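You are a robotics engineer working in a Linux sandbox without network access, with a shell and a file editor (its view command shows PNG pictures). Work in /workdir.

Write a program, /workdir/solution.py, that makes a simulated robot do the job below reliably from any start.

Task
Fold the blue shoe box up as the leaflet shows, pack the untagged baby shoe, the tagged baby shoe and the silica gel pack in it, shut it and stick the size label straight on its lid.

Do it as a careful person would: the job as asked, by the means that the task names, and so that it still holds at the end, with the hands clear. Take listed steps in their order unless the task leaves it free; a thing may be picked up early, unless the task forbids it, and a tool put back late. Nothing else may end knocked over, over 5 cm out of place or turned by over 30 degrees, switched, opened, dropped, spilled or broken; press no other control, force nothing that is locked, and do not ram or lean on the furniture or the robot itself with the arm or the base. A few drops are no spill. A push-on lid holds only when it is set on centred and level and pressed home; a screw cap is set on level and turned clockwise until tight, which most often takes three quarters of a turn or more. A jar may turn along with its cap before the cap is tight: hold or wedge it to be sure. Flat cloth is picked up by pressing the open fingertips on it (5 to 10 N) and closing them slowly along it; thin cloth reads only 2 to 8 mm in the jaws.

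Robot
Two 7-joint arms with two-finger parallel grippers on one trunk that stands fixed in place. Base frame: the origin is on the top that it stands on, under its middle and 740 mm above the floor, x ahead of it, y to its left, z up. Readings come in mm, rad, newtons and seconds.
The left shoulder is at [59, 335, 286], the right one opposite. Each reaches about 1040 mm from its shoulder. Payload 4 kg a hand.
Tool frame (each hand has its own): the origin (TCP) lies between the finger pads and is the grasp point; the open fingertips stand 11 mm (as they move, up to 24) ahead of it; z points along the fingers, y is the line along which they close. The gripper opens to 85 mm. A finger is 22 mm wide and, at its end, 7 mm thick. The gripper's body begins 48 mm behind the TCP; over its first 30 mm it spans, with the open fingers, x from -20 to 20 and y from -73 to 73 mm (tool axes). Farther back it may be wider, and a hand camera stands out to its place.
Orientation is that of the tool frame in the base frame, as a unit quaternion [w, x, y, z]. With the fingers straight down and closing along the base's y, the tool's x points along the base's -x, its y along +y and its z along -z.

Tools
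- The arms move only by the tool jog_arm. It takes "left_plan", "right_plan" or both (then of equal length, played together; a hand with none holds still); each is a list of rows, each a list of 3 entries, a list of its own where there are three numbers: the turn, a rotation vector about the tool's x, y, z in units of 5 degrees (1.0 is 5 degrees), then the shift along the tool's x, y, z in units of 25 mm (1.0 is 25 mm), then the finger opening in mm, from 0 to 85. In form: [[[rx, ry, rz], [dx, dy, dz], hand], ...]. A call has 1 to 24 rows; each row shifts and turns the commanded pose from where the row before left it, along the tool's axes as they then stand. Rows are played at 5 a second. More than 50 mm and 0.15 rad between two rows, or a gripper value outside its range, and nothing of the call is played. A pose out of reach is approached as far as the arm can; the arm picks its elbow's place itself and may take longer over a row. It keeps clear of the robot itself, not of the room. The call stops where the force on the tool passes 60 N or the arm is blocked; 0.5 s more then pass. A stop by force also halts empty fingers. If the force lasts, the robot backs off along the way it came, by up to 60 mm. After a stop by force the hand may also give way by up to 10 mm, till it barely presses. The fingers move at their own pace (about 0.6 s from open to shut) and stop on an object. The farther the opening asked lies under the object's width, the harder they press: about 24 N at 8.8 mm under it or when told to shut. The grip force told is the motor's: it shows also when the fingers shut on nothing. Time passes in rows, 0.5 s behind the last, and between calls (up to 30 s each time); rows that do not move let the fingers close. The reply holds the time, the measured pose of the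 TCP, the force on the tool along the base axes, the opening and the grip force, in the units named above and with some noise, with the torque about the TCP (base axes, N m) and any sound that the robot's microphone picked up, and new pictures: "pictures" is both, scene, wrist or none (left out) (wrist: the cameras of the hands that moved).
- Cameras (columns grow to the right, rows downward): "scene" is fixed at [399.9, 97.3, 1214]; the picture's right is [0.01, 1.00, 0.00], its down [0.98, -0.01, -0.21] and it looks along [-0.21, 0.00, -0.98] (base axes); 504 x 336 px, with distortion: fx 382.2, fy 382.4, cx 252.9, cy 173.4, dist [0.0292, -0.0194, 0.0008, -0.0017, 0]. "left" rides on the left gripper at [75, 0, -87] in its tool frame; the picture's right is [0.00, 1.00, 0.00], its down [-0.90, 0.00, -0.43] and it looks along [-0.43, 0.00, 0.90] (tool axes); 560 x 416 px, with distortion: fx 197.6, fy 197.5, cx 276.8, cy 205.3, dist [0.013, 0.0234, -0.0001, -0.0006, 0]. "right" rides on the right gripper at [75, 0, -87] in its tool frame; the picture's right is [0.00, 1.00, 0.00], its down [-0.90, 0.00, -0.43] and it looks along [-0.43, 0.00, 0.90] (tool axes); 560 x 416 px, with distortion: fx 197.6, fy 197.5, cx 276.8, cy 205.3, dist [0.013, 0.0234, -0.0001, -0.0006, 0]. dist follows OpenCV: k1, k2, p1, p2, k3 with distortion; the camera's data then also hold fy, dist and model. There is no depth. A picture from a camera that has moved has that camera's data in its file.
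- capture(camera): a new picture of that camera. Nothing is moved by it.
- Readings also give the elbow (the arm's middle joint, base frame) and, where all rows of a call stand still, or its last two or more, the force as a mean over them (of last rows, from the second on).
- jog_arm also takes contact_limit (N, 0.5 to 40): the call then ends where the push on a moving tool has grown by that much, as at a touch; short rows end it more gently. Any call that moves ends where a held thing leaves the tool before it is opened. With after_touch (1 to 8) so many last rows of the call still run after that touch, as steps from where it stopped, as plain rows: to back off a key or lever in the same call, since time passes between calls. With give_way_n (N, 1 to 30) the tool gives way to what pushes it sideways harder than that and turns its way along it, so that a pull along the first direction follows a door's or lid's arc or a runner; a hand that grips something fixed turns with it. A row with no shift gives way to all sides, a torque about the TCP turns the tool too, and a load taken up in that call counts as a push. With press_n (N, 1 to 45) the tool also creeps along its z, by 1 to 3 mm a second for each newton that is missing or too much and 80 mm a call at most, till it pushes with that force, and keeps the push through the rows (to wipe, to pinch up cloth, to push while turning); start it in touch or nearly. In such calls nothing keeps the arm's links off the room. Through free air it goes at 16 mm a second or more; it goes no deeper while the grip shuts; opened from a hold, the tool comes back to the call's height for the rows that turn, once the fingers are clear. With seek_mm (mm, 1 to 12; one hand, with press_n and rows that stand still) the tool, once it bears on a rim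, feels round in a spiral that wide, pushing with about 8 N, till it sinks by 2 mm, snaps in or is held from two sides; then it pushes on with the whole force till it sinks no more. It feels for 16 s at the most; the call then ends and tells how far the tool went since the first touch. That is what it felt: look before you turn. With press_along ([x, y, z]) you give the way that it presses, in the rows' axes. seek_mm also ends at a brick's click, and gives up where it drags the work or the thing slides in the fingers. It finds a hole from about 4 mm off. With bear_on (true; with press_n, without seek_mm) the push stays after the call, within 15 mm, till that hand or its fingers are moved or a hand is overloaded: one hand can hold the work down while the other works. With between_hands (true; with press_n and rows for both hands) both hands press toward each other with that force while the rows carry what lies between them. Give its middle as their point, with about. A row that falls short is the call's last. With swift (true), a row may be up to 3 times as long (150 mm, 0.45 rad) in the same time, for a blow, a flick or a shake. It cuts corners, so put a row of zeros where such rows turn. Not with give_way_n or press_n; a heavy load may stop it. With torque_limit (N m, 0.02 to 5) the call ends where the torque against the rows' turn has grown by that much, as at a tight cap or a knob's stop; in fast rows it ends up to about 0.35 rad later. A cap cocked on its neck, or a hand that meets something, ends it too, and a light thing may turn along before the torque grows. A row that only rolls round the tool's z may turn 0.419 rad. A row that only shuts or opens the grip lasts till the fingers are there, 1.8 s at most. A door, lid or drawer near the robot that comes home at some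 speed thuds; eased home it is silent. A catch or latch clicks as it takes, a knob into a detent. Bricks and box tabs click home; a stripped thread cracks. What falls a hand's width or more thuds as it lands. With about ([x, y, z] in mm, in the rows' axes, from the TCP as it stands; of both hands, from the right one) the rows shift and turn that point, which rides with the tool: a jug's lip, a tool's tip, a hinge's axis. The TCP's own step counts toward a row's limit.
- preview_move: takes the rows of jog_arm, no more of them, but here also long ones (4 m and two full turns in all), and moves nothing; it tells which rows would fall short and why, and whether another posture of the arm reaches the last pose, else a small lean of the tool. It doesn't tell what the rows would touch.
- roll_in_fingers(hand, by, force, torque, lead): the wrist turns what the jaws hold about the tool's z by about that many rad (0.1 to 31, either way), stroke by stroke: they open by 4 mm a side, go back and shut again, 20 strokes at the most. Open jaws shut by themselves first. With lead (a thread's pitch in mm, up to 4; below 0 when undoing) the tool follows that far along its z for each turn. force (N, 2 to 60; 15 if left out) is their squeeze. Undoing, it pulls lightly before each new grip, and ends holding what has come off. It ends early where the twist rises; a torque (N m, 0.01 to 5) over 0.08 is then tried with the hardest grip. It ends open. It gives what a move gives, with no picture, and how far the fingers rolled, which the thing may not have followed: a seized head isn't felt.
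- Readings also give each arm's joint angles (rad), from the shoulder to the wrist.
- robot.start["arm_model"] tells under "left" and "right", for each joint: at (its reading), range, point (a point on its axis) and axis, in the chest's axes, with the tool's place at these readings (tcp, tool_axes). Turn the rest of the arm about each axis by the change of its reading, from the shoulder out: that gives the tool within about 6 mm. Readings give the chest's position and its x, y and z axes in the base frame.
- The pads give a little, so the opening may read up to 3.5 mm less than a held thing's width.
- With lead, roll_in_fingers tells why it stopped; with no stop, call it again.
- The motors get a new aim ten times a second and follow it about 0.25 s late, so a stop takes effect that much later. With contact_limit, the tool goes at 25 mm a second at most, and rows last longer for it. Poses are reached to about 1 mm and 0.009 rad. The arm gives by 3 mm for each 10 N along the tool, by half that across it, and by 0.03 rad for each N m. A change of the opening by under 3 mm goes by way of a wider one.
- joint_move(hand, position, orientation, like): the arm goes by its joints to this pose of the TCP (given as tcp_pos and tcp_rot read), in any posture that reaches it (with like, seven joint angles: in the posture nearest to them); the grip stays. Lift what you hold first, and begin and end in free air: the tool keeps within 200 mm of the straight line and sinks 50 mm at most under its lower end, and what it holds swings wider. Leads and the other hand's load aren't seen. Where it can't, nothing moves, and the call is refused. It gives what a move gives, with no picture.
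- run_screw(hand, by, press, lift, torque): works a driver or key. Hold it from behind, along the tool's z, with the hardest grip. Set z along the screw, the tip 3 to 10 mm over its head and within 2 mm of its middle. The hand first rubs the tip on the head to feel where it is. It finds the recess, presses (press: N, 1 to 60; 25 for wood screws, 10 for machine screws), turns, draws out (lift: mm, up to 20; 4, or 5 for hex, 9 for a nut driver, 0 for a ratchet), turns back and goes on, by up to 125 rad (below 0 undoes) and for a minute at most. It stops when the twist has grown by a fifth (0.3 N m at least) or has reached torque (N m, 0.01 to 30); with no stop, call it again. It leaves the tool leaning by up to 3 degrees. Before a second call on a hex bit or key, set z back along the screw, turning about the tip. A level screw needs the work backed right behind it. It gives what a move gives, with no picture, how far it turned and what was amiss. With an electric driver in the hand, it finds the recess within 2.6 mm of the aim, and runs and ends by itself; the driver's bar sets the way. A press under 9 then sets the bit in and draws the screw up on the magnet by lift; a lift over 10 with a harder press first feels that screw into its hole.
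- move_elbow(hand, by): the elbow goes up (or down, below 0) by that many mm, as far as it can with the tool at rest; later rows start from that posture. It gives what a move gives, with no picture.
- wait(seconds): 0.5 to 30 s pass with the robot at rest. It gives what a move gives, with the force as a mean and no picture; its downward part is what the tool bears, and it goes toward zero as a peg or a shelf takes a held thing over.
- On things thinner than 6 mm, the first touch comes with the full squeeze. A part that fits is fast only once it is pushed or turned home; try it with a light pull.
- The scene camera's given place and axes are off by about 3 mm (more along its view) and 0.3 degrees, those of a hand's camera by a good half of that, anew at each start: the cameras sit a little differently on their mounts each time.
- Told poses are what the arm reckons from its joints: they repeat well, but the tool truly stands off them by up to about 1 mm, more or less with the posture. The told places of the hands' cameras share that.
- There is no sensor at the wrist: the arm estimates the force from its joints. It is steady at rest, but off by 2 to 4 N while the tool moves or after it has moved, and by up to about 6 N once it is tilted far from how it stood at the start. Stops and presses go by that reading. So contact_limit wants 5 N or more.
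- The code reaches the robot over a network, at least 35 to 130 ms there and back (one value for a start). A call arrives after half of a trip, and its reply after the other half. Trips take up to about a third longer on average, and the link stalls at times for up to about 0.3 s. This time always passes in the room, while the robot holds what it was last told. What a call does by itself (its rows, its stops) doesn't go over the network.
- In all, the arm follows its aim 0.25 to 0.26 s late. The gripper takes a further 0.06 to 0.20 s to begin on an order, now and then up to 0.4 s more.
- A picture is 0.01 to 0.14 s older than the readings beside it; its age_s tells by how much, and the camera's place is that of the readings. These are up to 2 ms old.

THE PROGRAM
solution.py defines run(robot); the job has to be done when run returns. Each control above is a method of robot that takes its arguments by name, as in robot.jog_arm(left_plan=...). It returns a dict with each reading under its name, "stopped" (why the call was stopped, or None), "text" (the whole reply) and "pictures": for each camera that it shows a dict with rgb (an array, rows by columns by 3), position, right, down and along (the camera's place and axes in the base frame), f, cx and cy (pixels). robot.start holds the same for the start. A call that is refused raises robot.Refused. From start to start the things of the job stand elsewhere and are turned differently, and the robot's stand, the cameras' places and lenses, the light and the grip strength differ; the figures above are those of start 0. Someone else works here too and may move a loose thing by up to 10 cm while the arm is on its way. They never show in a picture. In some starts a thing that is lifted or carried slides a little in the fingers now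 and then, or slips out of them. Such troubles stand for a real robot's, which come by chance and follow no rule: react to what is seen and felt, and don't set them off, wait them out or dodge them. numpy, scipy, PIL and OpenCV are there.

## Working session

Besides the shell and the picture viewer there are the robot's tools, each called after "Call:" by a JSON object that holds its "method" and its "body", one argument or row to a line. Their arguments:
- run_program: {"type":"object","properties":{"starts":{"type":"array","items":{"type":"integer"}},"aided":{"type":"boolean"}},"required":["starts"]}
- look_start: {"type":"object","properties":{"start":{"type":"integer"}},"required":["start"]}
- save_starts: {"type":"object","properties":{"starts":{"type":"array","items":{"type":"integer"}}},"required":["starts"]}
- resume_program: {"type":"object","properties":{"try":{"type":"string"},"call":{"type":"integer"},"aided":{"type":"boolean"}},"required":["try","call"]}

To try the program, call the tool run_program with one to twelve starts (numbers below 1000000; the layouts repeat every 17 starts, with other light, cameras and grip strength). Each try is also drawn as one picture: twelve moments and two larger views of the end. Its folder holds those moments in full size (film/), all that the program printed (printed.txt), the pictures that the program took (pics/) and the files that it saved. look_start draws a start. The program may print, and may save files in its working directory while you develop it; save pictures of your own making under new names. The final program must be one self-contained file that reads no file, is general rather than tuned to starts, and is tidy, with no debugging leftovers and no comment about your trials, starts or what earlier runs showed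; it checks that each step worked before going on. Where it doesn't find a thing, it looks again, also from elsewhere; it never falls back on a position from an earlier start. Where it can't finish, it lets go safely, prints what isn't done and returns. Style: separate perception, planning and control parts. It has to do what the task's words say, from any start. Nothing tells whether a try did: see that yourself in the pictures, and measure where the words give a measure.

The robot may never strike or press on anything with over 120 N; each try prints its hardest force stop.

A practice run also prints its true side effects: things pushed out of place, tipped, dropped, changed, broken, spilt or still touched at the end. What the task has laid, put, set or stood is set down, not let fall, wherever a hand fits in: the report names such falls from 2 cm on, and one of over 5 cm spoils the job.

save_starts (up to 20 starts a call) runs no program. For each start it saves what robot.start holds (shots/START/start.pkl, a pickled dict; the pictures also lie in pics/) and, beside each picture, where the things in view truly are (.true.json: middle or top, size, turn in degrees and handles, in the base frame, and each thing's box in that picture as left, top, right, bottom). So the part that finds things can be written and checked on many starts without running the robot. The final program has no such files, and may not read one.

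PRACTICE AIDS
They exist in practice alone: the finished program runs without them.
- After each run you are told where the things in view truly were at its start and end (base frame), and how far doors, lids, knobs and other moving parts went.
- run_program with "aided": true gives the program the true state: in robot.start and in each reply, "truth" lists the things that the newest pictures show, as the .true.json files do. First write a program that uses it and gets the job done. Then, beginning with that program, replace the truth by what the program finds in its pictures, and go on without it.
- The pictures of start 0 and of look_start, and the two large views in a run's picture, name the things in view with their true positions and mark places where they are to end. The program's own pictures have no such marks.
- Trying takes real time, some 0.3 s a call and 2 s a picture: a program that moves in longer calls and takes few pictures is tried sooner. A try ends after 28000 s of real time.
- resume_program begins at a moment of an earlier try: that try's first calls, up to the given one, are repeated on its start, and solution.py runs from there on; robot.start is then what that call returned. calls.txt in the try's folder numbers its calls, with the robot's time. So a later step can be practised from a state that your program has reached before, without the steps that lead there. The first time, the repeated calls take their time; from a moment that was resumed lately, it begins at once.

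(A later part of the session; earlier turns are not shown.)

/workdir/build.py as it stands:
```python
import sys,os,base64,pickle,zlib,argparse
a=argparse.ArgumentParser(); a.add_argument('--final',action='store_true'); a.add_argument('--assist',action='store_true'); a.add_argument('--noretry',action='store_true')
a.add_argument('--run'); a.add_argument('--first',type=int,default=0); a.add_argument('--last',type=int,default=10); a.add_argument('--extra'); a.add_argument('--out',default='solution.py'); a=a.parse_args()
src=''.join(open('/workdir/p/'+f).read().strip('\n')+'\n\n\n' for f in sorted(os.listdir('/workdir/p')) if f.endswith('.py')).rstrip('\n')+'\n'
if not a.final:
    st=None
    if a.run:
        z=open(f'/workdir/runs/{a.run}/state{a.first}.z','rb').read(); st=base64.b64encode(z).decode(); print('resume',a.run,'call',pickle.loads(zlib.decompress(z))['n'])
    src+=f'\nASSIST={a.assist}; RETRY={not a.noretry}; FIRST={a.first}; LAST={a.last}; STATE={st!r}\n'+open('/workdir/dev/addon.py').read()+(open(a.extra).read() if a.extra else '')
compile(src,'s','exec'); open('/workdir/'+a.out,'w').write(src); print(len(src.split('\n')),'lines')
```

```bash
cd /workdir; ls; ls p; wc -l p/*; ls runs | tail -15
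```

```text
build.py
dev
e1.py
e2.py
ed.py
geo.py
lay.py
mk.py
mock.py
mounts.pkl
mtest.py
p
p_061
p_062
p_062pre
p_063
pics
ptest.py
rp.py
runs
shots
show.sh
solution.py
src
start0
t1.py
t2.py
t3.py
t4.py
t5.py
tables.pkl
tools.py
top.py
v
a_geometry.py
b1_views.py
b2_things.py
c1_room.py
c2_scripts.py
c3_places.py
c4_handling.py
d1_arms.py
d2_cell.py
d3_crew.py
e_job.py
   339 p/a_geometry.py
   296 p/b1_views.py
   171 p/b2_things.py
   140 p/c1_room.py
   259 p/c2_scripts.py
   216 p/c3_places.py
   319 p/c4_handling.py
   133 p/d1_arms.py
   247 p/d2_cell.py
    55 p/d3_crew.py
   491 p/e_job.py
  2666 total
062_start37
062_start43
062_start49
063_start18
063_start27
063_start28
063_start30
063_start31
063_start36
063_start37
063_start38
063_start51
063_start58
063_start60
063_start84
```

```bash
cd /workdir; cp -r p p_064; python build.py && python -c "import ast;ast.parse(open('solution.py').read());print('ok')"; wc solution.py
```

```text
2819 lines
ok
  2818  16001 139540 solution.py
```

Call:
{"method": "run_program", "body": {
  "starts": [18,31,35,48,39,40,42,46,66,44,45,47],
  "aided": true
}}

```text
start 18: the program ran to its end; ended at 551 s after 246 calls; force stops 0; side effects: none; picture: runs/064_start18/film.png
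truly, at the start (base frame, mm): blue shoe box middle [480.0, -92.0, 2.0], turned 144.0 degrees; untagged baby shoe middle [803.0, -417.0, 31.0], turned -26.0 degrees; blue shoe box inside top [478.0, -95.0, 3.0], turned 144.0 degrees; tagged baby shoe middle [653.0, -372.0, 31.0], turned 136.0 degrees; silica gel pack middle [444.0, -440.0, 13.0], turned -110.0 degrees; size label middle [184.0, -48.0, 75.0], turned 110.0 degrees; blue shoe box right front ear middle [432.0, 71.0, 2.0], turned to -0.0 degrees (shut 90.0, open 0.0); blue shoe box front wall middle [542.0, -8.0, 2.0], turned to 0.0 degrees (shut 90.0, open 0.0); blue shoe box right outer wall middle [362.0, -6.0, 2.0], turned to -0.0 degrees (shut 90.0, open 0.0); blue shoe box right wall top middle [329.0, 18.0, 2.0], turned to 0.0 degrees (shut 90.0, open 0.0); blue shoe box right inner wall middle [297.0, 42.0, 2.0], turned to 0.0 degrees (shut 90.0, open 0.0); leaflet middle [233.0, -605.0, 133.0], turned 145.0 degrees; blue shoe box right back ear middle [311.0, -95.0, 2.0], turned to 0.0 degrees (shut 90.0, open 0.0); blue shoe box back wall middle [419.0, -176.0, 2.0], turned to -0.0 degrees (shut 90.0, open 0.0); blue shoe box left front ear middle [650.0, -89.0, 2.0], turned to -0.0 degrees (shut 90.0, open 0.0); baby shoe tag middle [635.0, -391.0, 52.0], turned to 0.0 degrees (shut -10.0, open 30.0)
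truly, at the end (base frame, mm): blue shoe box middle [308.0, -247.0, 2.0], turned 131.0 degrees; untagged baby shoe middle [347.0, -240.0, 34.0], turned 40.0 degrees; tagged baby shoe middle [302.0, -283.0, 34.0], turned 43.0 degrees; size label middle [184.0, -48.0, 75.0], turned 110.0 degrees; blue shoe box tuck flap middle [328.0, -230.0, 193.0], turned to 55.5 degrees (shut 90.0, open 0.0); blue shoe box lid middle [279.0, -273.0, 133.0], turned to 31.7 degrees (shut 90.0, open 0.0); blue shoe box right lid wing middle [233.0, -181.0, 120.0], turned to 86.6 degrees (shut 90.0, open 0.0); blue shoe box left lid wing middle [362.0, -331.0, 120.0], turned to 86.6 degrees (shut 90.0, open 0.0); blue shoe box right wall top middle [239.0, -168.0, 77.0], turned to 84.1 degrees (shut 90.0, open 0.0); label feeder middle [150.0, -61.0, 38.0], turned 110.0 degrees; blue shoe box left wall top middle [376.0, -327.0, 77.0], turned to 84.3 degrees (shut 90.0, open 0.0); baby shoe tag middle [284.0, -264.0, 55.0], turned to 0.0 degrees (shut -10.0, open 30.0); shoe strap middle [297.0, -278.0, 49.0], turned to -0.0 degrees (shut 0.0, open 110.0); blue shoe box right outer wall middle [237.0, -165.0, 39.0], turned to 89.6 degrees (shut 90.0, open 0.0); blue shoe box right inner wall middle [242.0, -170.0, 40.0], turned to 95.3 degrees (shut 90.0, open 0.0); blue shoe box back wall middle [256.0, -292.0, 39.0], turned to 87.3 degrees (shut 90.0, open 0.0)
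truly, parts that move: blue shoe box right front ear turns from 90 (shut) to 0 (open) degrees: -0 at the start, -45.6 to 96.6 on the way, 89.6 at the end; blue shoe box front wall turns from 90 (shut) to 0 (open) degrees: 0 at the start, 0 to 144.9 on the way, 89.2 at the end; blue shoe box right outer wall turns from 90 (shut) to 0 (open) degrees: -0 at the start, -1.6 to 90.4 on the way, 89.6 at the end; blue shoe box right wall top turns from 90 (shut) to 0 (open) degrees: 0 at the start, -0.1 to 86.5 on the way, 84.1 at the end; blue shoe box right inner wall turns from 90 (shut) to 0 (open) degrees: 0 at the start, -0.1 to 129.4 on the way, 95.3 at the end; blue shoe box right back ear turns from 90 (shut) to 0 (open) degrees: 0 at the start, 0 to 90.1 on the way, 89.6 at the end; blue shoe box back wall turns from 90 (shut) to 0 (open) degrees: -0 at the start, -0 to 87.3 on the way, 87.3 at the end; blue shoe box left front ear turns from 90 (shut) to 0 (open) degrees: -0 at the start, -23 to 96.8 on the way, 89.6 at the end
stopped in 9 shut the box OutOfReach('a pose was out of reach of the left hand')

start 31: the program ran to its end; ended at 645 s after 288 calls; force stops 0; side effects: none; picture: runs/064_start31/film.png
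truly, at the start (base frame, mm): blue shoe box middle [238.0, 221.0, 2.0], turned -119.0 degrees; untagged baby shoe middle [86.0, 656.0, 31.0], turned 72.0 degrees; blue shoe box inside top [242.0, 219.0, 3.0], turned -119.0 degrees; tagged baby shoe middle [166.0, 528.0, 31.0], turned -116.0 degrees; silica gel pack middle [33.0, 569.0, 13.0], turned -177.0 degrees; size label middle [206.0, -90.0, 75.0], turned -126.0 degrees; leaflet middle [638.0, 436.0, 133.0], turned -77.0 degrees; blue shoe box left inner wall middle [347.0, 420.0, 2.0], turned to 0.0 degrees (shut 90.0, open 0.0); blue shoe box left wall top middle [328.0, 385.0, 2.0], turned to 0.0 degrees (shut 90.0, open 0.0); blue shoe box right lid wing middle [360.0, 12.0, 2.0], turned to 0.0 degrees (shut 90.0, open 0.0); blue shoe box lid middle [420.0, 122.0, 2.0], turned to -0.0 degrees (shut 90.0, open 0.0); blue shoe box right back ear middle [264.0, 53.0, 2.0], turned to 0.0 degrees (shut 90.0, open 0.0); blue shoe box left outer wall middle [308.0, 349.0, 2.0], turned to -0.0 degrees (shut 90.0, open 0.0); blue shoe box back wall middle [330.0, 171.0, 2.0], turned to -0.0 degrees (shut 90.0, open 0.0); blue shoe box tuck flap middle [506.0, 75.0, 2.0], turned to -0.0 degrees (shut 90.0, open 0.0); blue shoe box left back ear middle [393.0, 290.0, 2.0], turned to 0.0 degrees (shut 90.0, open 0.0)
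truly, at the end (base frame, mm): blue shoe box middle [382.0, 191.0, 2.0], turned 97.0 degrees; untagged baby shoe middle [86.0, 656.0, 31.0], turned 72.0 degrees; blue shoe box inside top [378.0, 191.0, 3.0], turned 97.0 degrees; tagged baby shoe middle [398.0, 760.0, 31.0], turned -116.0 degrees; silica gel pack middle [33.0, 569.0, 13.0], turned -177.0 degrees; size label middle [206.0, -90.0, 75.0], turned -126.0 degrees; blue shoe box right lid wing middle [287.0, 306.0, 141.0], turned to 0.2 degrees (shut 90.0, open 0.0); blue shoe box right wall top middle [369.0, 295.0, 77.0], turned to 86.8 degrees (shut 90.0, open 0.0); blue shoe box lid middle [302.0, 182.0, 141.0], turned to -0.3 degrees (shut 90.0, open 0.0); blue shoe box right inner wall middle [370.0, 292.0, 40.0], turned to 92.6 degrees (shut 90.0, open 0.0); blue shoe box right outer wall middle [369.0, 299.0, 39.0], turned to 89.8 degrees (shut 90.0, open 0.0); blue shoe box right back ear middle [330.0, 291.0, 41.0], turned to 89.6 degrees (shut 90.0, open 0.0); blue shoe box right front ear middle [405.0, 300.0, 37.0], turned to 89.6 degrees (shut 90.0, open 0.0); blue shoe box tuck flap middle [292.0, 180.0, 239.0], turned to 0.2 degrees (shut 90.0, open 0.0); blue shoe box left lid wing middle [317.0, 57.0, 141.0], turned to 0.2 degrees (shut 90.0, open 0.0); blue shoe box front wall middle [447.0, 199.0, 39.0], turned to 90.8 degrees (shut 90.0, open 0.0)
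truly, parts that move: blue shoe box left inner wall turns from 90 (shut) to 0 (open) degrees: 0 at the start, -0.1 to 1.2 on the way, 0.9 at the end; blue shoe box left wall top turns from 90 (shut) to 0 (open) degrees: 0 at the start, 0 to 1.6 on the way, 0.9 at the end; blue shoe box right lid wing turns from 90 (shut) to 0 (open) degrees: 0 at the start, 0 to 0.2 on the way, 0.2 at the end; blue shoe box lid turns from 90 (shut) to 0 (open) degrees: -0 at the start, -0.3 to -0 on the way, -0.3 at the end; blue shoe box right back ear turns from 90 (shut) to 0 (open) degrees: 0 at the start, 0 to 90 on the way, 89.6 at the end; blue shoe box left outer wall turns from 90 (shut) to 0 (open) degrees: -0 at the start, -1.6 to 0.3 on the way, 0 at the end; blue shoe box back wall turns from 90 (shut) to 0 (open) degrees: -0 at the start, -0 to 85 on the way, 84.4 at the end; blue shoe box tuck flap turns from 90 (shut) to 0 (open) degrees: -0 at the start, -0 to 0.2 on the way, 0.2 at the end
stopped in 4 fold the second side wall Trouble('an ear did not stay folded')

start 35: the program ran to its end; ended at 562 s after 250 calls; force stops 0; side effects: none; picture: runs/064_start35/film.png
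truly, at the start (base frame, mm): blue shoe box middle [480.0, -92.0, 2.0], turned 144.0 degrees; untagged baby shoe middle [803.0, -417.0, 31.0], turned -26.0 degrees; blue shoe box inside top [478.0, -95.0, 3.0], turned 144.0 degrees; tagged baby shoe middle [653.0, -372.0, 31.0], turned 136.0 degrees; silica gel pack middle [444.0, -440.0, 13.0], turned -110.0 degrees; size label middle [184.0, -48.0, 75.0], turned 110.0 degrees; blue shoe box right outer wall middle [362.0, -6.0, 2.0], turned to -0.0 degrees (shut 90.0, open 0.0); blue shoe box right wall top middle [329.0, 18.0, 2.0], turned to 0.0 degrees (shut 90.0, open 0.0); blue shoe box right back ear middle [311.0, -95.0, 2.0], turned to 0.0 degrees (shut 90.0, open 0.0); blue shoe box right inner wall middle [297.0, 42.0, 2.0], turned to 0.0 degrees (shut 90.0, open 0.0); blue shoe box right front ear middle [432.0, 71.0, 2.0], turned to -0.0 degrees (shut 90.0, open 0.0); blue shoe box back wall middle [419.0, -176.0, 2.0], turned to -0.0 degrees (shut 90.0, open 0.0); leaflet middle [233.0, -605.0, 133.0], turned 145.0 degrees; blue shoe box front wall middle [542.0, -8.0, 2.0], turned to 0.0 degrees (shut 90.0, open 0.0); label feeder middle [150.0, -61.0, 38.0], turned 110.0 degrees; blue shoe box right lid wing middle [257.0, -185.0, 2.0], turned to 0.0 degrees (shut 90.0, open 0.0)
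truly, at the end (base frame, mm): blue shoe box middle [305.0, -250.0, 2.0], turned 131.0 degrees; untagged baby shoe middle [345.0, -242.0, 34.0], turned 42.0 degrees; tagged baby shoe middle [299.0, -282.0, 34.0], turned 43.0 degrees; size label middle [184.0, -48.0, 75.0], turned 110.0 degrees; blue shoe box tuck flap middle [325.0, -232.0, 193.0], turned to 55.2 degrees (shut 90.0, open 0.0); blue shoe box lid middle [276.0, -275.0, 133.0], turned to 32.0 degrees (shut 90.0, open 0.0); blue shoe box right lid wing middle [230.0, -184.0, 120.0], turned to 86.6 degrees (shut 90.0, open 0.0); blue shoe box left lid wing middle [360.0, -333.0, 120.0], turned to 86.7 degrees (shut 90.0, open 0.0); blue shoe box right wall top middle [236.0, -170.0, 77.0], turned to 82.6 degrees (shut 90.0, open 0.0); label feeder middle [150.0, -61.0, 38.0], turned 110.0 degrees; blue shoe box left wall top middle [374.0, -329.0, 77.0], turned to 77.6 degrees (shut 90.0, open 0.0); shoe strap middle [294.0, -277.0, 49.0], turned to -0.0 degrees (shut 0.0, open 110.0); blue shoe box right outer wall middle [234.0, -168.0, 39.0], turned to 89.6 degrees (shut 90.0, open 0.0); blue shoe box right inner wall middle [238.0, -173.0, 40.0], turned to 96.8 degrees (shut 90.0, open 0.0); blue shoe box back wall middle [254.0, -295.0, 39.0], turned to 87.2 degrees (shut 90.0, open 0.0); blue shoe box left inner wall middle [372.0, -326.0, 41.0], turned to 101.7 degrees (shut 90.0, open 0.0)
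truly, parts that move: blue shoe box right outer wall turns from 90 (shut) to 0 (open) degrees: -0 at the start, -0.2 to 90.4 on the way, 89.6 at the end; blue shoe box right wall top turns from 90 (shut) to 0 (open) degrees: 0 at the start, -1.1 to 83.6 on the way, 82.6 at the end; blue shoe box right back ear turns from 90 (shut) to 0 (open) degrees: 0 at the start, 0 to 90.5 on the way, 89.6 at the end; blue shoe box right inner wall turns from 90 (shut) to 0 (open) degrees: 0 at the start, -0.1 to 129.4 on the way, 96.8 at the end; blue shoe box right front ear turns from 90 (shut) to 0 (open) degrees: -0 at the start, -45.9 to 95.9 on the way, 89.6 at the end; blue shoe box back wall turns from 90 (shut) to 0 (open) degrees: -0 at the start, -0 to 87.2 on the way, 87.2 at the end; blue shoe box front wall turns from 90 (shut) to 0 (open) degrees: 0 at the start, 0 to 142.6 on the way, 88.9 at the end; blue shoe box right lid wing turns from 90 (shut) to 0 (open) degrees: 0 at the start, 0 to 93.1 on the way, 86.6 at the end
stopped in 9 shut the box OutOfReach('a pose was out of reach of the left hand')

start 48: the program ran to its end; ended at 570 s after 249 calls; force stops 0; side effects: none; picture: runs/064_start48/film.png
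truly, at the start (base frame, mm): blue shoe box middle [238.0, 221.0, 2.0], turned -119.0 degrees; untagged baby shoe middle [86.0, 656.0, 31.0], turned 72.0 degrees; blue shoe box inside top [242.0, 219.0, 3.0], turned -119.0 degrees; tagged baby shoe middle [166.0, 528.0, 31.0], turned -116.0 degrees; silica gel pack middle [33.0, 569.0, 13.0], turned -177.0 degrees; size label middle [206.0, -90.0, 75.0], turned -126.0 degrees; blue shoe box right lid wing middle [360.0, 12.0, 2.0], turned to 0.0 degrees (shut 90.0, open 0.0); blue shoe box lid middle [420.0, 122.0, 2.0], turned to -0.0 degrees (shut 90.0, open 0.0); blue shoe box right back ear middle [264.0, 53.0, 2.0], turned to 0.0 degrees (shut 90.0, open 0.0); blue shoe box back wall middle [330.0, 171.0, 2.0], turned to -0.0 degrees (shut 90.0, open 0.0); blue shoe box tuck flap middle [506.0, 75.0, 2.0], turned to -0.0 degrees (shut 90.0, open 0.0); leaflet middle [638.0, 436.0, 133.0], turned -77.0 degrees; label feeder middle [236.0, -112.0, 38.0], turned -126.0 degrees; blue shoe box left inner wall middle [347.0, 420.0, 2.0], turned to 0.0 degrees (shut 90.0, open 0.0); blue shoe box right outer wall middle [169.0, 93.0, 2.0], turned to -0.0 degrees (shut 90.0, open 0.0); blue shoe box left lid wing middle [480.0, 232.0, 2.0], turned to 0.0 degrees (shut 90.0, open 0.0)
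truly, at the end (base frame, mm): blue shoe box middle [375.0, 180.0, 2.0], turned 97.0 degrees; untagged baby shoe middle [86.0, 656.0, 31.0], turned 72.0 degrees; blue shoe box inside top [371.0, 179.0, 3.0], turned 97.0 degrees; tagged baby shoe middle [399.0, 759.0, 31.0], turned -115.0 degrees; silica gel pack middle [33.0, 569.0, 13.0], turned -177.0 degrees; size label middle [206.0, -90.0, 75.0], turned -126.0 degrees; blue shoe box right lid wing middle [281.0, 295.0, 141.0], turned to 0.1 degrees (shut 90.0, open 0.0); blue shoe box right wall top middle [363.0, 284.0, 77.0], turned to 90.1 degrees (shut 90.0, open 0.0); blue shoe box lid middle [296.0, 170.0, 141.0], turned to -0.0 degrees (shut 90.0, open 0.0); blue shoe box right inner wall middle [363.0, 280.0, 40.0], turned to 89.4 degrees (shut 90.0, open 0.0); blue shoe box right outer wall middle [362.0, 287.0, 39.0], turned to 89.6 degrees (shut 90.0, open 0.0); blue shoe box right back ear middle [323.0, 279.0, 40.0], turned to 89.6 degrees (shut 90.0, open 0.0); blue shoe box right front ear middle [398.0, 288.0, 37.0], turned to 89.6 degrees (shut 90.0, open 0.0); blue shoe box tuck flap middle [287.0, 169.0, 239.0], turned to 0.2 degrees (shut 90.0, open 0.0); blue shoe box left lid wing middle [311.0, 46.0, 141.0], turned to 0.1 degrees (shut 90.0, open 0.0); blue shoe box front wall middle [440.0, 187.0, 39.0], turned to 91.0 degrees (shut 90.0, open 0.0)
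truly, parts that move: blue shoe box right lid wing turns from 90 (shut) to 0 (open) degrees: 0 at the start, 0 to 0.2 on the way, 0.1 at the end; blue shoe box lid turns from 90 (shut) to 0 (open) degrees: -0 at the start, -0 to -0 on the way, -0 at the end; blue shoe box right back ear turns from 90 (shut) to 0 (open) degrees: 0 at the start, 0 to 91.8 on the way, 89.6 at the end; blue shoe box back wall turns from 90 (shut) to 0 (open) degrees: -0 at the start, -0 to 88.1 on the way, 84.7 at the end; blue shoe box tuck flap turns from 90 (shut) to 0 (open) degrees: -0 at the start, -0 to 0.3 on the way, 0.2 at the end; blue shoe box left inner wall turns from 90 (shut) to 0 (open) degrees: 0 at the start, -0.1 to 0.2 on the way, 0.2 at the end; blue shoe box right outer wall turns from 90 (shut) to 0 (open) degrees: -0 at the start, -0 to 90.4 on the way, 89.6 at the end; blue shoe box left lid wing turns from 90 (shut) to 0 (open) degrees: 0 at the start, 0 to 0.2 on the way, 0.1 at the end
stopped in 4 fold the second side wall Trouble('an ear did not stay folded')

start 39: the program ran to its end; ended at 750 s after 365 calls; force stops 0; side effects: none; picture: runs/064_start39/film.png
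truly, at the start (base frame, mm): blue shoe box middle [313.0, 265.0, 2.0], turned 101.0 degrees; untagged baby shoe middle [97.0, -198.0, 31.0], turned 58.0 degrees; blue shoe box inside top [309.0, 264.0, 3.0], turned 101.0 degrees; tagged baby shoe middle [204.0, -29.0, 31.0], turned 141.0 degrees; silica gel pack middle [101.0, -33.0, 13.0], turned -21.0 degrees; size label middle [108.0, 531.0, 75.0], turned 83.0 degrees; blue shoe box right front ear middle [389.0, 416.0, 2.0], turned to -0.0 degrees (shut 90.0, open 0.0); blue shoe box right inner wall middle [271.0, 488.0, 2.0], turned to 0.0 degrees (shut 90.0, open 0.0); blue shoe box right wall top middle [278.0, 448.0, 2.0], turned to 0.0 degrees (shut 90.0, open 0.0); blue shoe box left inner wall middle [355.0, 41.0, 2.0], turned to 0.0 degrees (shut 90.0, open 0.0); blue shoe box left wall top middle [347.0, 81.0, 2.0], turned to 0.0 degrees (shut 90.0, open 0.0); blue shoe box right outer wall middle [286.0, 408.0, 2.0], turned to -0.0 degrees (shut 90.0, open 0.0); blue shoe box left outer wall middle [340.0, 121.0, 2.0], turned to -0.0 degrees (shut 90.0, open 0.0); shoe strap middle [200.0, -35.0, 46.0], turned to -0.0 degrees (shut 0.0, open 110.0); blue shoe box left front ear middle [438.0, 151.0, 2.0], turned to -0.0 degrees (shut 90.0, open 0.0); baby shoe tag middle [188.0, -50.0, 52.0], turned to 0.0 degrees (shut -10.0, open 30.0)
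truly, at the end (base frame, mm): size label middle [312.0, 144.0, 75.0], turned 81.0 degrees; label feeder middle [72.0, 536.0, 38.0], turned 83.0 degrees
truly, parts that move: blue shoe box right front ear turns from 90 (shut) to 0 (open) degrees: -0 at the start, -23.6 to 94.3 on the way, 89.6 at the end; blue shoe box right inner wall turns from 90 (shut) to 0 (open) degrees: 0 at the start, -0.1 to 127.9 on the way, 97.3 at the end; blue shoe box right wall top turns from 90 (shut) to 0 (open) degrees: 0 at the start, -1.3 to 87.9 on the way, 82.9 at the end; blue shoe box left inner wall turns from 90 (shut) to 0 (open) degrees: 0 at the start, 0 to 130.5 on the way, 95.5 at the end; blue shoe box left wall top turns from 90 (shut) to 0 (open) degrees: 0 at the start, -1.2 to 88.3 on the way, 84.5 at the end; blue shoe box right outer wall turns from 90 (shut) to 0 (open) degrees: -0 at the start, -0 to 90.3 on the way, 89.7 at the end; blue shoe box left outer wall turns from 90 (shut) to 0 (open) degrees: -0 at the start, -1.5 to 90.4 on the way, 89.7 at the end; shoe strap turns from 0 (shut) to 110 (open) degrees: -0 at the start, -0 to -0 on the way, -0 at the end
end

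start 40: the program ran to its end; ended at 687 s after 423 calls; force stops 1, the hardest at 60 N; side effects: box label is still touched; picture: runs/064_start40/film.png
truly, at the start (base frame, mm): blue shoe box middle [338.0, 244.0, 2.0], turned 74.0 degrees; untagged baby shoe middle [55.0, -139.0, 31.0], turned 65.0 degrees; blue shoe box inside top [334.0, 245.0, 3.0], turned 74.0 degrees; tagged baby shoe middle [313.0, -176.0, 31.0], turned -44.0 degrees; silica gel pack middle [102.0, 23.0, 13.0], turned 57.0 degrees; size label middle [286.0, 624.0, 75.0], turned 101.0 degrees; blue shoe box left front ear middle [400.0, 86.0, 2.0], turned to -0.0 degrees (shut 90.0, open 0.0); blue shoe box left wall top middle [287.0, 64.0, 2.0], turned to 0.0 degrees (shut 90.0, open 0.0); blue shoe box left inner wall middle [277.0, 25.0, 2.0], turned to 0.0 degrees (shut 90.0, open 0.0); blue shoe box left outer wall middle [298.0, 103.0, 2.0], turned to -0.0 degrees (shut 90.0, open 0.0); baby shoe tag middle [331.0, -157.0, 52.0], turned to 0.0 degrees (shut -10.0, open 30.0); blue shoe box right inner wall middle [399.0, 463.0, 2.0], turned to 0.0 degrees (shut 90.0, open 0.0); blue shoe box right wall top middle [388.0, 424.0, 2.0], turned to 0.0 degrees (shut 90.0, open 0.0); shoe strap middle [318.0, -171.0, 46.0], turned to -0.0 degrees (shut 0.0, open 110.0); blue shoe box right outer wall middle [377.0, 384.0, 2.0], turned to -0.0 degrees (shut 90.0, open 0.0); blue shoe box front wall middle [438.0, 216.0, 2.0], turned to 0.0 degrees (shut 90.0, open 0.0)
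truly, at the end (base frame, mm): blue shoe box middle [305.0, 249.0, 2.0], turned 51.0 degrees; size label middle [349.0, 241.0, 121.0], turned 50.0 degrees; blue shoe box lid middle [301.0, 253.0, 74.0], turned to 94.8 degrees (shut 90.0, open 0.0); blue shoe box right wall top middle [372.0, 331.0, 77.0], turned to 85.1 degrees (shut 90.0, open 0.0); blue shoe box front wall middle [357.0, 207.0, 39.0], turned to 88.9 degrees (shut 90.0, open 0.0); blue shoe box tuck flap middle [353.0, 210.0, 38.0], turned to 84.5 degrees (shut 90.0, open 0.0); blue shoe box right lid wing middle [363.0, 329.0, 46.0], turned to 88.3 degrees (shut 90.0, open 0.0); blue shoe box right front ear middle [401.0, 307.0, 38.0], turned to 89.6 degrees (shut 90.0, open 0.0); blue shoe box right inner wall middle [370.0, 328.0, 40.0], turned to 95.2 degrees (shut 90.0, open 0.0); blue shoe box left wall top middle [239.0, 168.0, 77.0], turned to 83.8 degrees (shut 90.0, open 0.0); blue shoe box right outer wall middle [374.0, 333.0, 39.0], turned to 89.7 degrees (shut 90.0, open 0.0); blue shoe box back wall middle [253.0, 293.0, 39.0], turned to 87.2 degrees (shut 90.0, open 0.0); blue shoe box left lid wing middle [239.0, 178.0, 46.0], turned to 89.1 degrees (shut 90.0, open 0.0); blue shoe box left inner wall middle [241.0, 171.0, 40.0], turned to 95.7 degrees (shut 90.0, open 0.0); blue shoe box left outer wall middle [237.0, 165.0, 39.0], turned to 89.7 degrees (shut 90.0, open 0.0); label feeder middle [250.0, 617.0, 38.0], turned 102.0 degrees
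truly, parts that move: blue shoe box left front ear turns from 90 (shut) to 0 (open) degrees: -0 at the start, -45.9 to 96.9 on the way, 89.6 at the end; blue shoe box left wall top turns from 90 (shut) to 0 (open) degrees: 0 at the start, -0.7 to 87.9 on the way, 83.8 at the end; blue shoe box left inner wall turns from 90 (shut) to 0 (open) degrees: 0 at the start, 0 to 129.7 on the way, 95.7 at the end; blue shoe box left outer wall turns from 90 (shut) to 0 (open) degrees: -0 at the start, -0.9 to 90.4 on the way, 89.7 at the end; baby shoe tag turns from -10 (shut) to 30 (open) degrees: 0 at the start, 0 to 0 on the way, 0 at the end; blue shoe box right inner wall turns from 90 (shut) to 0 (open) degrees: 0 at the start, -0.1 to 129.2 on the way, 95.2 at the end; blue shoe box right wall top turns from 90 (shut) to 0 (open) degrees: 0 at the start, -1.3 to 93.7 on the way, 85.1 at the end; shoe strap turns from 0 (shut) to 110 (open) degrees: -0 at the start, -0 to -0 on the way, -0 at the end
stopped in 10 stick the label on Blocked('a hand was blocked')

start 42: the program ran to its end; ended at 726 s after 373 calls; force stops 0; side effects: none; picture: runs/064_start42/film.png
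truly, at the start (base frame, mm): blue shoe box middle [246.0, 145.0, 2.0], turned 99.0 degrees; untagged baby shoe middle [296.0, -234.0, 31.0], turned -168.0 degrees; blue shoe box inside top [243.0, 144.0, 3.0], turned 99.0 degrees; tagged baby shoe middle [36.0, -191.0, 31.0], turned 136.0 degrees; silica gel pack middle [160.0, -324.0, 13.0], turned -161.0 degrees; size label middle [335.0, 554.0, 75.0], turned 126.0 degrees; blue shoe box front wall middle [349.0, 162.0, 2.0], turned to 0.0 degrees (shut 90.0, open 0.0); blue shoe box right front ear middle [326.0, 295.0, 2.0], turned to -0.0 degrees (shut 90.0, open 0.0); shoe strap middle [298.0, -241.0, 46.0], turned to -0.0 degrees (shut 0.0, open 110.0); blue shoe box left front ear middle [370.0, 28.0, 2.0], turned to -0.0 degrees (shut 90.0, open 0.0); blue shoe box right outer wall middle [222.0, 289.0, 2.0], turned to -0.0 degrees (shut 90.0, open 0.0); blue shoe box left inner wall middle [284.0, -80.0, 2.0], turned to 0.0 degrees (shut 90.0, open 0.0); blue shoe box right wall top middle [216.0, 329.0, 2.0], turned to 0.0 degrees (shut 90.0, open 0.0); blue shoe box left outer wall middle [271.0, 1.0, 2.0], turned to -0.0 degrees (shut 90.0, open 0.0); blue shoe box left wall top middle [277.0, -40.0, 2.0], turned to 0.0 degrees (shut 90.0, open 0.0); blue shoe box right inner wall middle [209.0, 369.0, 2.0], turned to 0.0 degrees (shut 90.0, open 0.0)
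truly, at the end (base frame, mm): size label middle [300.0, 150.0, 76.0], turned 81.0 degrees; label feeder middle [306.0, 533.0, 38.0], turned 127.0 degrees
truly, parts that move: blue shoe box front wall turns from 90 (shut) to 0 (open) degrees: 0 at the start, 0 to 144.6 on the way, 89.2 at the end; blue shoe box right front ear turns from 90 (shut) to 0 (open) degrees: -0 at the start, -22.1 to 96.2 on the way, 89.6 at the end; shoe strap turns from 0 (shut) to 110 (open) degrees: -0 at the start, -0 to -0 on the way, -0 at the end; blue shoe box left front ear turns from 90 (shut) to 0 (open) degrees: -0 at the start, -45.7 to 97.2 on the way, 89.6 at the end; blue shoe box right outer wall turns from 90 (shut) to 0 (open) degrees: -0 at the start, -0 to 90.4 on the way, 89.7 at the end; blue shoe box left inner wall turns from 90 (shut) to 0 (open) degrees: 0 at the start, 0 to 130.6 on the way, 93.7 at the end; blue shoe box right wall top turns from 90 (shut) to 0 (open) degrees: 0 at the start, -1.5 to 91.9 on the way, 85 at the end; blue shoe box left outer wall turns from 90 (shut) to 0 (open) degrees: -0 at the start, -0.7 to 90.4 on the way, 89.7 at the end
end

start 46: the program ran to its end; ended at 712 s after 352 calls; force stops 0; side effects: none; picture: runs/064_start46/film.png
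truly, at the start (base frame, mm): blue shoe box middle [308.0, 91.0, 2.0], turned 86.0 degrees; untagged baby shoe middle [233.0, -392.0, 31.0], turned -144.0 degrees; blue shoe box inside top [304.0, 91.0, 3.0], turned 86.0 degrees; tagged baby shoe middle [299.0, -250.0, 31.0], turned 113.0 degrees; silica gel pack middle [119.0, -112.0, 13.0], turned 140.0 degrees; size label middle [302.0, 424.0, 75.0], turned 99.0 degrees; shoe strap middle [293.0, -253.0, 46.0], turned to -0.0 degrees (shut 0.0, open 110.0); blue shoe box front wall middle [412.0, 83.0, 2.0], turned to 0.0 degrees (shut 90.0, open 0.0); baby shoe tag middle [275.0, -260.0, 52.0], turned to -0.0 degrees (shut -10.0, open 30.0); blue shoe box right front ear middle [421.0, 218.0, 2.0], turned to -0.0 degrees (shut 90.0, open 0.0); blue shoe box left front ear middle [400.0, -52.0, 2.0], turned to 0.0 degrees (shut 90.0, open 0.0); blue shoe box left inner wall middle [291.0, -135.0, 2.0], turned to 0.0 degrees (shut 90.0, open 0.0); blue shoe box left wall top middle [294.0, -95.0, 2.0], turned to 0.0 degrees (shut 90.0, open 0.0); blue shoe box right outer wall middle [320.0, 237.0, 2.0], turned to 0.0 degrees (shut 90.0, open 0.0); blue shoe box left outer wall middle [297.0, -55.0, 2.0], turned to 0.0 degrees (shut 90.0, open 0.0); blue shoe box right wall top middle [323.0, 277.0, 2.0], turned to -0.0 degrees (shut 90.0, open 0.0)
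truly, at the end (base frame, mm): size label middle [307.0, 146.0, 75.0], turned 80.0 degrees; label feeder middle [265.0, 419.0, 38.0], turned 99.0 degrees
truly, parts that move: shoe strap turns from 0 (shut) to 110 (open) degrees: -0 at the start, -0 to -0 on the way, -0 at the end; blue shoe box front wall turns from 90 (shut) to 0 (open) degrees: 0 at the start, 0 to 146.5 on the way, 84.5 at the end; baby shoe tag turns from -10 (shut) to 30 (open) degrees: -0 at the start, -0 to -0 on the way, 0 at the end; blue shoe box right front ear turns from 90 (shut) to 0 (open) degrees: -0 at the start, -27.6 to 95.8 on the way, 89.6 at the end; blue shoe box left front ear turns from 90 (shut) to 0 (open) degrees: 0 at the start, -45.6 to 172 on the way, 89.6 at the end; blue shoe box left inner wall turns from 90 (shut) to 0 (open) degrees: 0 at the start, 0 to 130 on the way, 93.9 at the end; blue shoe box left wall top turns from 90 (shut) to 0 (open) degrees: 0 at the start, -1.6 to 88.4 on the way, 86 at the end; blue shoe box right outer wall turns from 90 (shut) to 0 (open) degrees: 0 at the start, 0 to 90.3 on the way, 89.7 at the end
end

start 66: the program ran to its end; ended at 653 s after 320 calls; force stops 0; side effects: none; picture: runs/064_start66/film.png
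truly, at the start (base frame, mm): blue shoe box middle [338.0, -176.0, 2.0], turned 88.0 degrees; untagged baby shoe middle [293.0, -594.0, 31.0], turned 19.0 degrees; blue shoe box inside top [334.0, -176.0, 3.0], turned 88.0 degrees; tagged baby shoe middle [67.0, -599.0, 31.0], turned 65.0 degrees; silica gel pack middle [204.0, -498.0, 13.0], turned -139.0 degrees; size label middle [139.0, 118.0, 75.0], turned 81.0 degrees; blue shoe box right outer wall middle [344.0, -30.0, 2.0], turned to -0.0 degrees (shut 90.0, open 0.0); shoe strap middle [291.0, -588.0, 46.0], turned to -0.0 degrees (shut 0.0, open 110.0); blue shoe box right wall top middle [346.0, 11.0, 2.0], turned to 0.0 degrees (shut 90.0, open 0.0); blue shoe box right front ear middle [446.0, -45.0, 2.0], turned to -0.0 degrees (shut 90.0, open 0.0); blue shoe box right inner wall middle [347.0, 51.0, 2.0], turned to 0.0 degrees (shut 90.0, open 0.0); blue shoe box right back ear middle [241.0, -37.0, 2.0], turned to 0.0 degrees (shut 90.0, open 0.0); blue shoe box front wall middle [442.0, -180.0, 2.0], turned to 0.0 degrees (shut 90.0, open 0.0); blue shoe box back wall middle [234.0, -172.0, 2.0], turned to -0.0 degrees (shut 90.0, open 0.0); blue shoe box left inner wall middle [328.0, -403.0, 2.0], turned to 0.0 degrees (shut 90.0, open 0.0); blue shoe box left wall top middle [330.0, -363.0, 2.0], turned to 0.0 degrees (shut 90.0, open 0.0)
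truly, at the end (base frame, mm): blue shoe box middle [312.0, -250.0, 2.0], turned 128.0 degrees; size label middle [301.0, -231.0, 75.0], turned 128.0 degrees; blue shoe box left wall top middle [378.0, -332.0, 77.0], turned to 83.7 degrees (shut 90.0, open 0.0); blue shoe box left back ear middle [347.0, -356.0, 40.0], turned to 89.6 degrees (shut 90.0, open 0.0); blue shoe box left outer wall middle [380.0, -335.0, 39.0], turned to 89.7 degrees (shut 90.0, open 0.0); blue shoe box left inner wall middle [376.0, -330.0, 40.0], turned to 96.7 degrees (shut 90.0, open 0.0); blue shoe box lid middle [307.0, -254.0, 74.0], turned to 96.1 degrees (shut 90.0, open 0.0); blue shoe box back wall middle [258.0, -293.0, 39.0], turned to 85.9 degrees (shut 90.0, open 0.0)
truly, parts that move: blue shoe box right outer wall turns from 90 (shut) to 0 (open) degrees: -0 at the start, -0.9 to 90.4 on the way, 89.7 at the end; shoe strap turns from 0 (shut) to 110 (open) degrees: -0 at the start, -0 to -0 on the way, -0 at the end; blue shoe box right wall top turns from 90 (shut) to 0 (open) degrees: 0 at the start, -1.4 to 88.4 on the way, 83 at the end; blue shoe box right front ear turns from 90 (shut) to 0 (open) degrees: -0 at the start, -45.6 to 98.4 on the way, 89.6 at the end; blue shoe box right inner wall turns from 90 (shut) to 0 (open) degrees: 0 at the start, 0 to 129.3 on the way, 97.1 at the end; blue shoe box right back ear turns from 90 (shut) to 0 (open) degrees: 0 at the start, 0 to 90.1 on the way, 89.6 at the end; blue shoe box front wall turns from 90 (shut) to 0 (open) degrees: 0 at the start, 0 to 146.6 on the way, 89.7 at the end; blue shoe box back wall turns from 90 (shut) to 0 (open) degrees: -0 at the start, -0 to 87 on the way, 85.9 at the end
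end

start 44: the program ran to its end; ended at 733 s after 353 calls; force stops 0; side effects: none; picture: runs/064_start44/film.png
truly, at the start (base frame, mm): blue shoe box middle [258.0, -279.0, 2.0], turned 71.0 degrees; untagged baby shoe middle [18.0, -518.0, 31.0], turned 124.0 degrees; blue shoe box inside top [255.0, -277.0, 3.0], turned 71.0 degrees; tagged baby shoe middle [225.0, -663.0, 31.0], turned 25.0 degrees; silica gel pack middle [392.0, -486.0, 13.0], turned 136.0 degrees; size label middle [167.0, 49.0, 75.0], turned 102.0 degrees; blue shoe box right inner wall middle [333.0, -64.0, 2.0], turned to 0.0 degrees (shut 90.0, open 0.0); blue shoe box right wall top middle [320.0, -102.0, 2.0], turned to 0.0 degrees (shut 90.0, open 0.0); blue shoe box right outer wall middle [307.0, -141.0, 2.0], turned to -0.0 degrees (shut 90.0, open 0.0); blue shoe box right front ear middle [400.0, -185.0, 2.0], turned to -0.0 degrees (shut 90.0, open 0.0); blue shoe box right back ear middle [206.0, -117.0, 2.0], turned to 0.0 degrees (shut 90.0, open 0.0); label feeder middle [131.0, 41.0, 38.0], turned 102.0 degrees; blue shoe box left front ear middle [311.0, -440.0, 2.0], turned to -0.0 degrees (shut 90.0, open 0.0); baby shoe tag middle [214.0, -639.0, 52.0], turned to 0.0 degrees (shut -10.0, open 30.0); blue shoe box right lid wing middle [104.0, -92.0, 2.0], turned to 0.0 degrees (shut 90.0, open 0.0); blue shoe box front wall middle [356.0, -313.0, 2.0], turned to 0.0 degrees (shut 90.0, open 0.0)
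truly, at the end (base frame, mm): blue shoe box middle [294.0, -124.0, 2.0], turned 100.0 degrees; size label middle [289.0, -101.0, 76.0], turned 100.0 degrees
truly, parts that move: blue shoe box right inner wall turns from 90 (shut) to 0 (open) degrees: 0 at the start, -0.1 to 128.2 on the way, 95.9 at the end; blue shoe box right wall top turns from 90 (shut) to 0 (open) degrees: 0 at the start, -1.2 to 88.6 on the way, 84 at the end; blue shoe box right outer wall turns from 90 (shut) to 0 (open) degrees: -0 at the start, -0 to 90.4 on the way, 89.7 at the end; blue shoe box right front ear turns from 90 (shut) to 0 (open) degrees: -0 at the start, -45.7 to 97.2 on the way, 89.6 at the end; blue shoe box right back ear turns from 90 (shut) to 0 (open) degrees: 0 at the start, 0 to 90 on the way, 89.6 at the end; blue shoe box left front ear turns from 90 (shut) to 0 (open) degrees: -0 at the start, -18.3 to 94.1 on the way, 89.6 at the end; baby shoe tag turns from -10 (shut) to 30 (open) degrees: 0 at the start, 0 to 0 on the way, -0 at the end; blue shoe box right lid wing turns from 90 (shut) to 0 (open) degrees: 0 at the start, -0.3 to 92 on the way, 88.7 at the end
end

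start 45: the program ran to its end; ended at 720 s after 346 calls; force stops 0; side effects: none; picture: runs/064_start45/film.png
truly, at the start (base frame, mm): blue shoe box middle [263.0, -201.0, 2.0], turned 63.0 degrees; untagged baby shoe middle [236.0, -665.0, 31.0], turned -163.0 degrees; blue shoe box inside top [260.0, -199.0, 3.0], turned 63.0 degrees; tagged baby shoe middle [0.0, -484.0, 31.0], turned 23.0 degrees; silica gel pack middle [215.0, -531.0, 13.0], turned 6.0 degrees; size label middle [215.0, 152.0, 75.0], turned 64.0 degrees; blue shoe box right wall top middle [347.0, -34.0, 2.0], turned to 0.0 degrees (shut 90.0, open 0.0); blue shoe box right outer wall middle [329.0, -70.0, 2.0], turned to -0.0 degrees (shut 90.0, open 0.0); blue shoe box right inner wall middle [365.0, 2.0, 2.0], turned to 0.0 degrees (shut 90.0, open 0.0); blue shoe box right front ear middle [416.0, -126.0, 2.0], turned to -0.0 degrees (shut 90.0, open 0.0); blue shoe box right back ear middle [232.0, -34.0, 2.0], turned to 0.0 degrees (shut 90.0, open 0.0); shoe strap middle [239.0, -672.0, 46.0], turned to -0.0 degrees (shut 0.0, open 110.0); blue shoe box front wall middle [356.0, -247.0, 2.0], turned to 0.0 degrees (shut 90.0, open 0.0); blue shoe box back wall middle [170.0, -154.0, 2.0], turned to -0.0 degrees (shut 90.0, open 0.0); blue shoe box right lid wing middle [135.0, 4.0, 2.0], turned to 0.0 degrees (shut 90.0, open 0.0); label feeder middle [182.0, 168.0, 38.0], turned 64.0 degrees
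truly, at the end (base frame, mm): blue shoe box middle [301.0, -118.0, 2.0], turned 100.0 degrees; size label middle [305.0, -96.0, 75.0], turned 101.0 degrees
truly, parts that move: blue shoe box right wall top turns from 90 (shut) to 0 (open) degrees: 0 at the start, -1.4 to 88.3 on the way, 83.8 at the end; blue shoe box right outer wall turns from 90 (shut) to 0 (open) degrees: -0 at the start, -1.2 to 90.4 on the way, 89.7 at the end; blue shoe box right inner wall turns from 90 (shut) to 0 (open) degrees: 0 at the start, 0 to 126.8 on the way, 95.9 at the end; blue shoe box right front ear turns from 90 (shut) to 0 (open) degrees: -0 at the start, -45.5 to 97.5 on the way, 89.6 at the end; blue shoe box right back ear turns from 90 (shut) to 0 (open) degrees: 0 at the start, 0 to 90 on the way, 89.6 at the end; shoe strap turns from 0 (shut) to 110 (open) degrees: -0 at the start, -0 to -0 on the way, -0 at the end; blue shoe box front wall turns from 90 (shut) to 0 (open) degrees: 0 at the start, 0 to 146 on the way, 89.1 at the end; blue shoe box back wall turns from 90 (shut) to 0 (open) degrees: -0 at the start, -0.1 to 86.9 on the way, 86.7 at the end
end

start 47: the program ran to its end; ended at 703 s after 339 calls; force stops 0; side effects: none; picture: runs/064_start47/film.png
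truly, at the start (base frame, mm): blue shoe box middle [293.0, -202.0, 2.0], turned 106.0 degrees; untagged baby shoe middle [151.0, -710.0, 31.0], turned -5.0 degrees; blue shoe box inside top [289.0, -203.0, 3.0], turned 106.0 degrees; tagged baby shoe middle [346.0, -654.0, 31.0], turned -1.0 degrees; silica gel pack middle [161.0, -519.0, 13.0], turned 80.0 degrees; size label middle [193.0, 122.0, 75.0], turned 87.0 degrees; shoe strap middle [151.0, -703.0, 46.0], turned to -0.0 degrees (shut 0.0, open 110.0); blue shoe box right front ear middle [354.0, -44.0, 2.0], turned to -0.0 degrees (shut 90.0, open 0.0); shoe strap middle [346.0, -647.0, 46.0], turned to -0.0 degrees (shut 0.0, open 110.0); baby shoe tag middle [346.0, -628.0, 52.0], turned to 0.0 degrees (shut -10.0, open 30.0); blue shoe box front wall middle [393.0, -173.0, 2.0], turned to 0.0 degrees (shut 90.0, open 0.0); masking tape middle [-270.0, -750.0, 13.0], turned 90.0 degrees; blue shoe box right outer wall middle [252.0, -62.0, 2.0], turned to -0.0 degrees (shut 90.0, open 0.0); blue shoe box left front ear middle [429.0, -304.0, 2.0], turned to -0.0 degrees (shut 90.0, open 0.0)
truly, at the end (base frame, mm): blue shoe box middle [302.0, -117.0, 2.0], turned 100.0 degrees; size label middle [300.0, -93.0, 75.0], turned 100.0 degrees
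truly, parts that move: shoe strap turns from 0 (shut) to 110 (open) degrees: -0 at the start, -0 to -0 on the way, -0 at the end; blue shoe box right front ear turns from 90 (shut) to 0 (open) degrees: -0 at the start, -45.5 to 96.9 on the way, 89.6 at the end; shoe strap turns from 0 (shut) to 110 (open) degrees: -0 at the start, -0 to -0 on the way, -0 at the end; baby shoe tag turns from -10 (shut) to 30 (open) degrees: 0 at the start, 0 to 0 on the way, 0 at the end; blue shoe box front wall turns from 90 (shut) to 0 (open) degrees: 0 at the start, 0 to 145.5 on the way, 89.3 at the end; blue shoe box right outer wall turns from 90 (shut) to 0 (open) degrees: -0 at the start, -1.2 to 90.4 on the way, 89.7 at the end; blue shoe box left front ear turns from 90 (shut) to 0 (open) degrees: -0 at the start, -24.6 to 98.8 on the way, 89.6 at the end; blue shoe box left outer wall turns from 90 (shut) to 0 (open) degrees: -0 at the start, -0 to 90.4 on the way, 89.7 at the end
end
```

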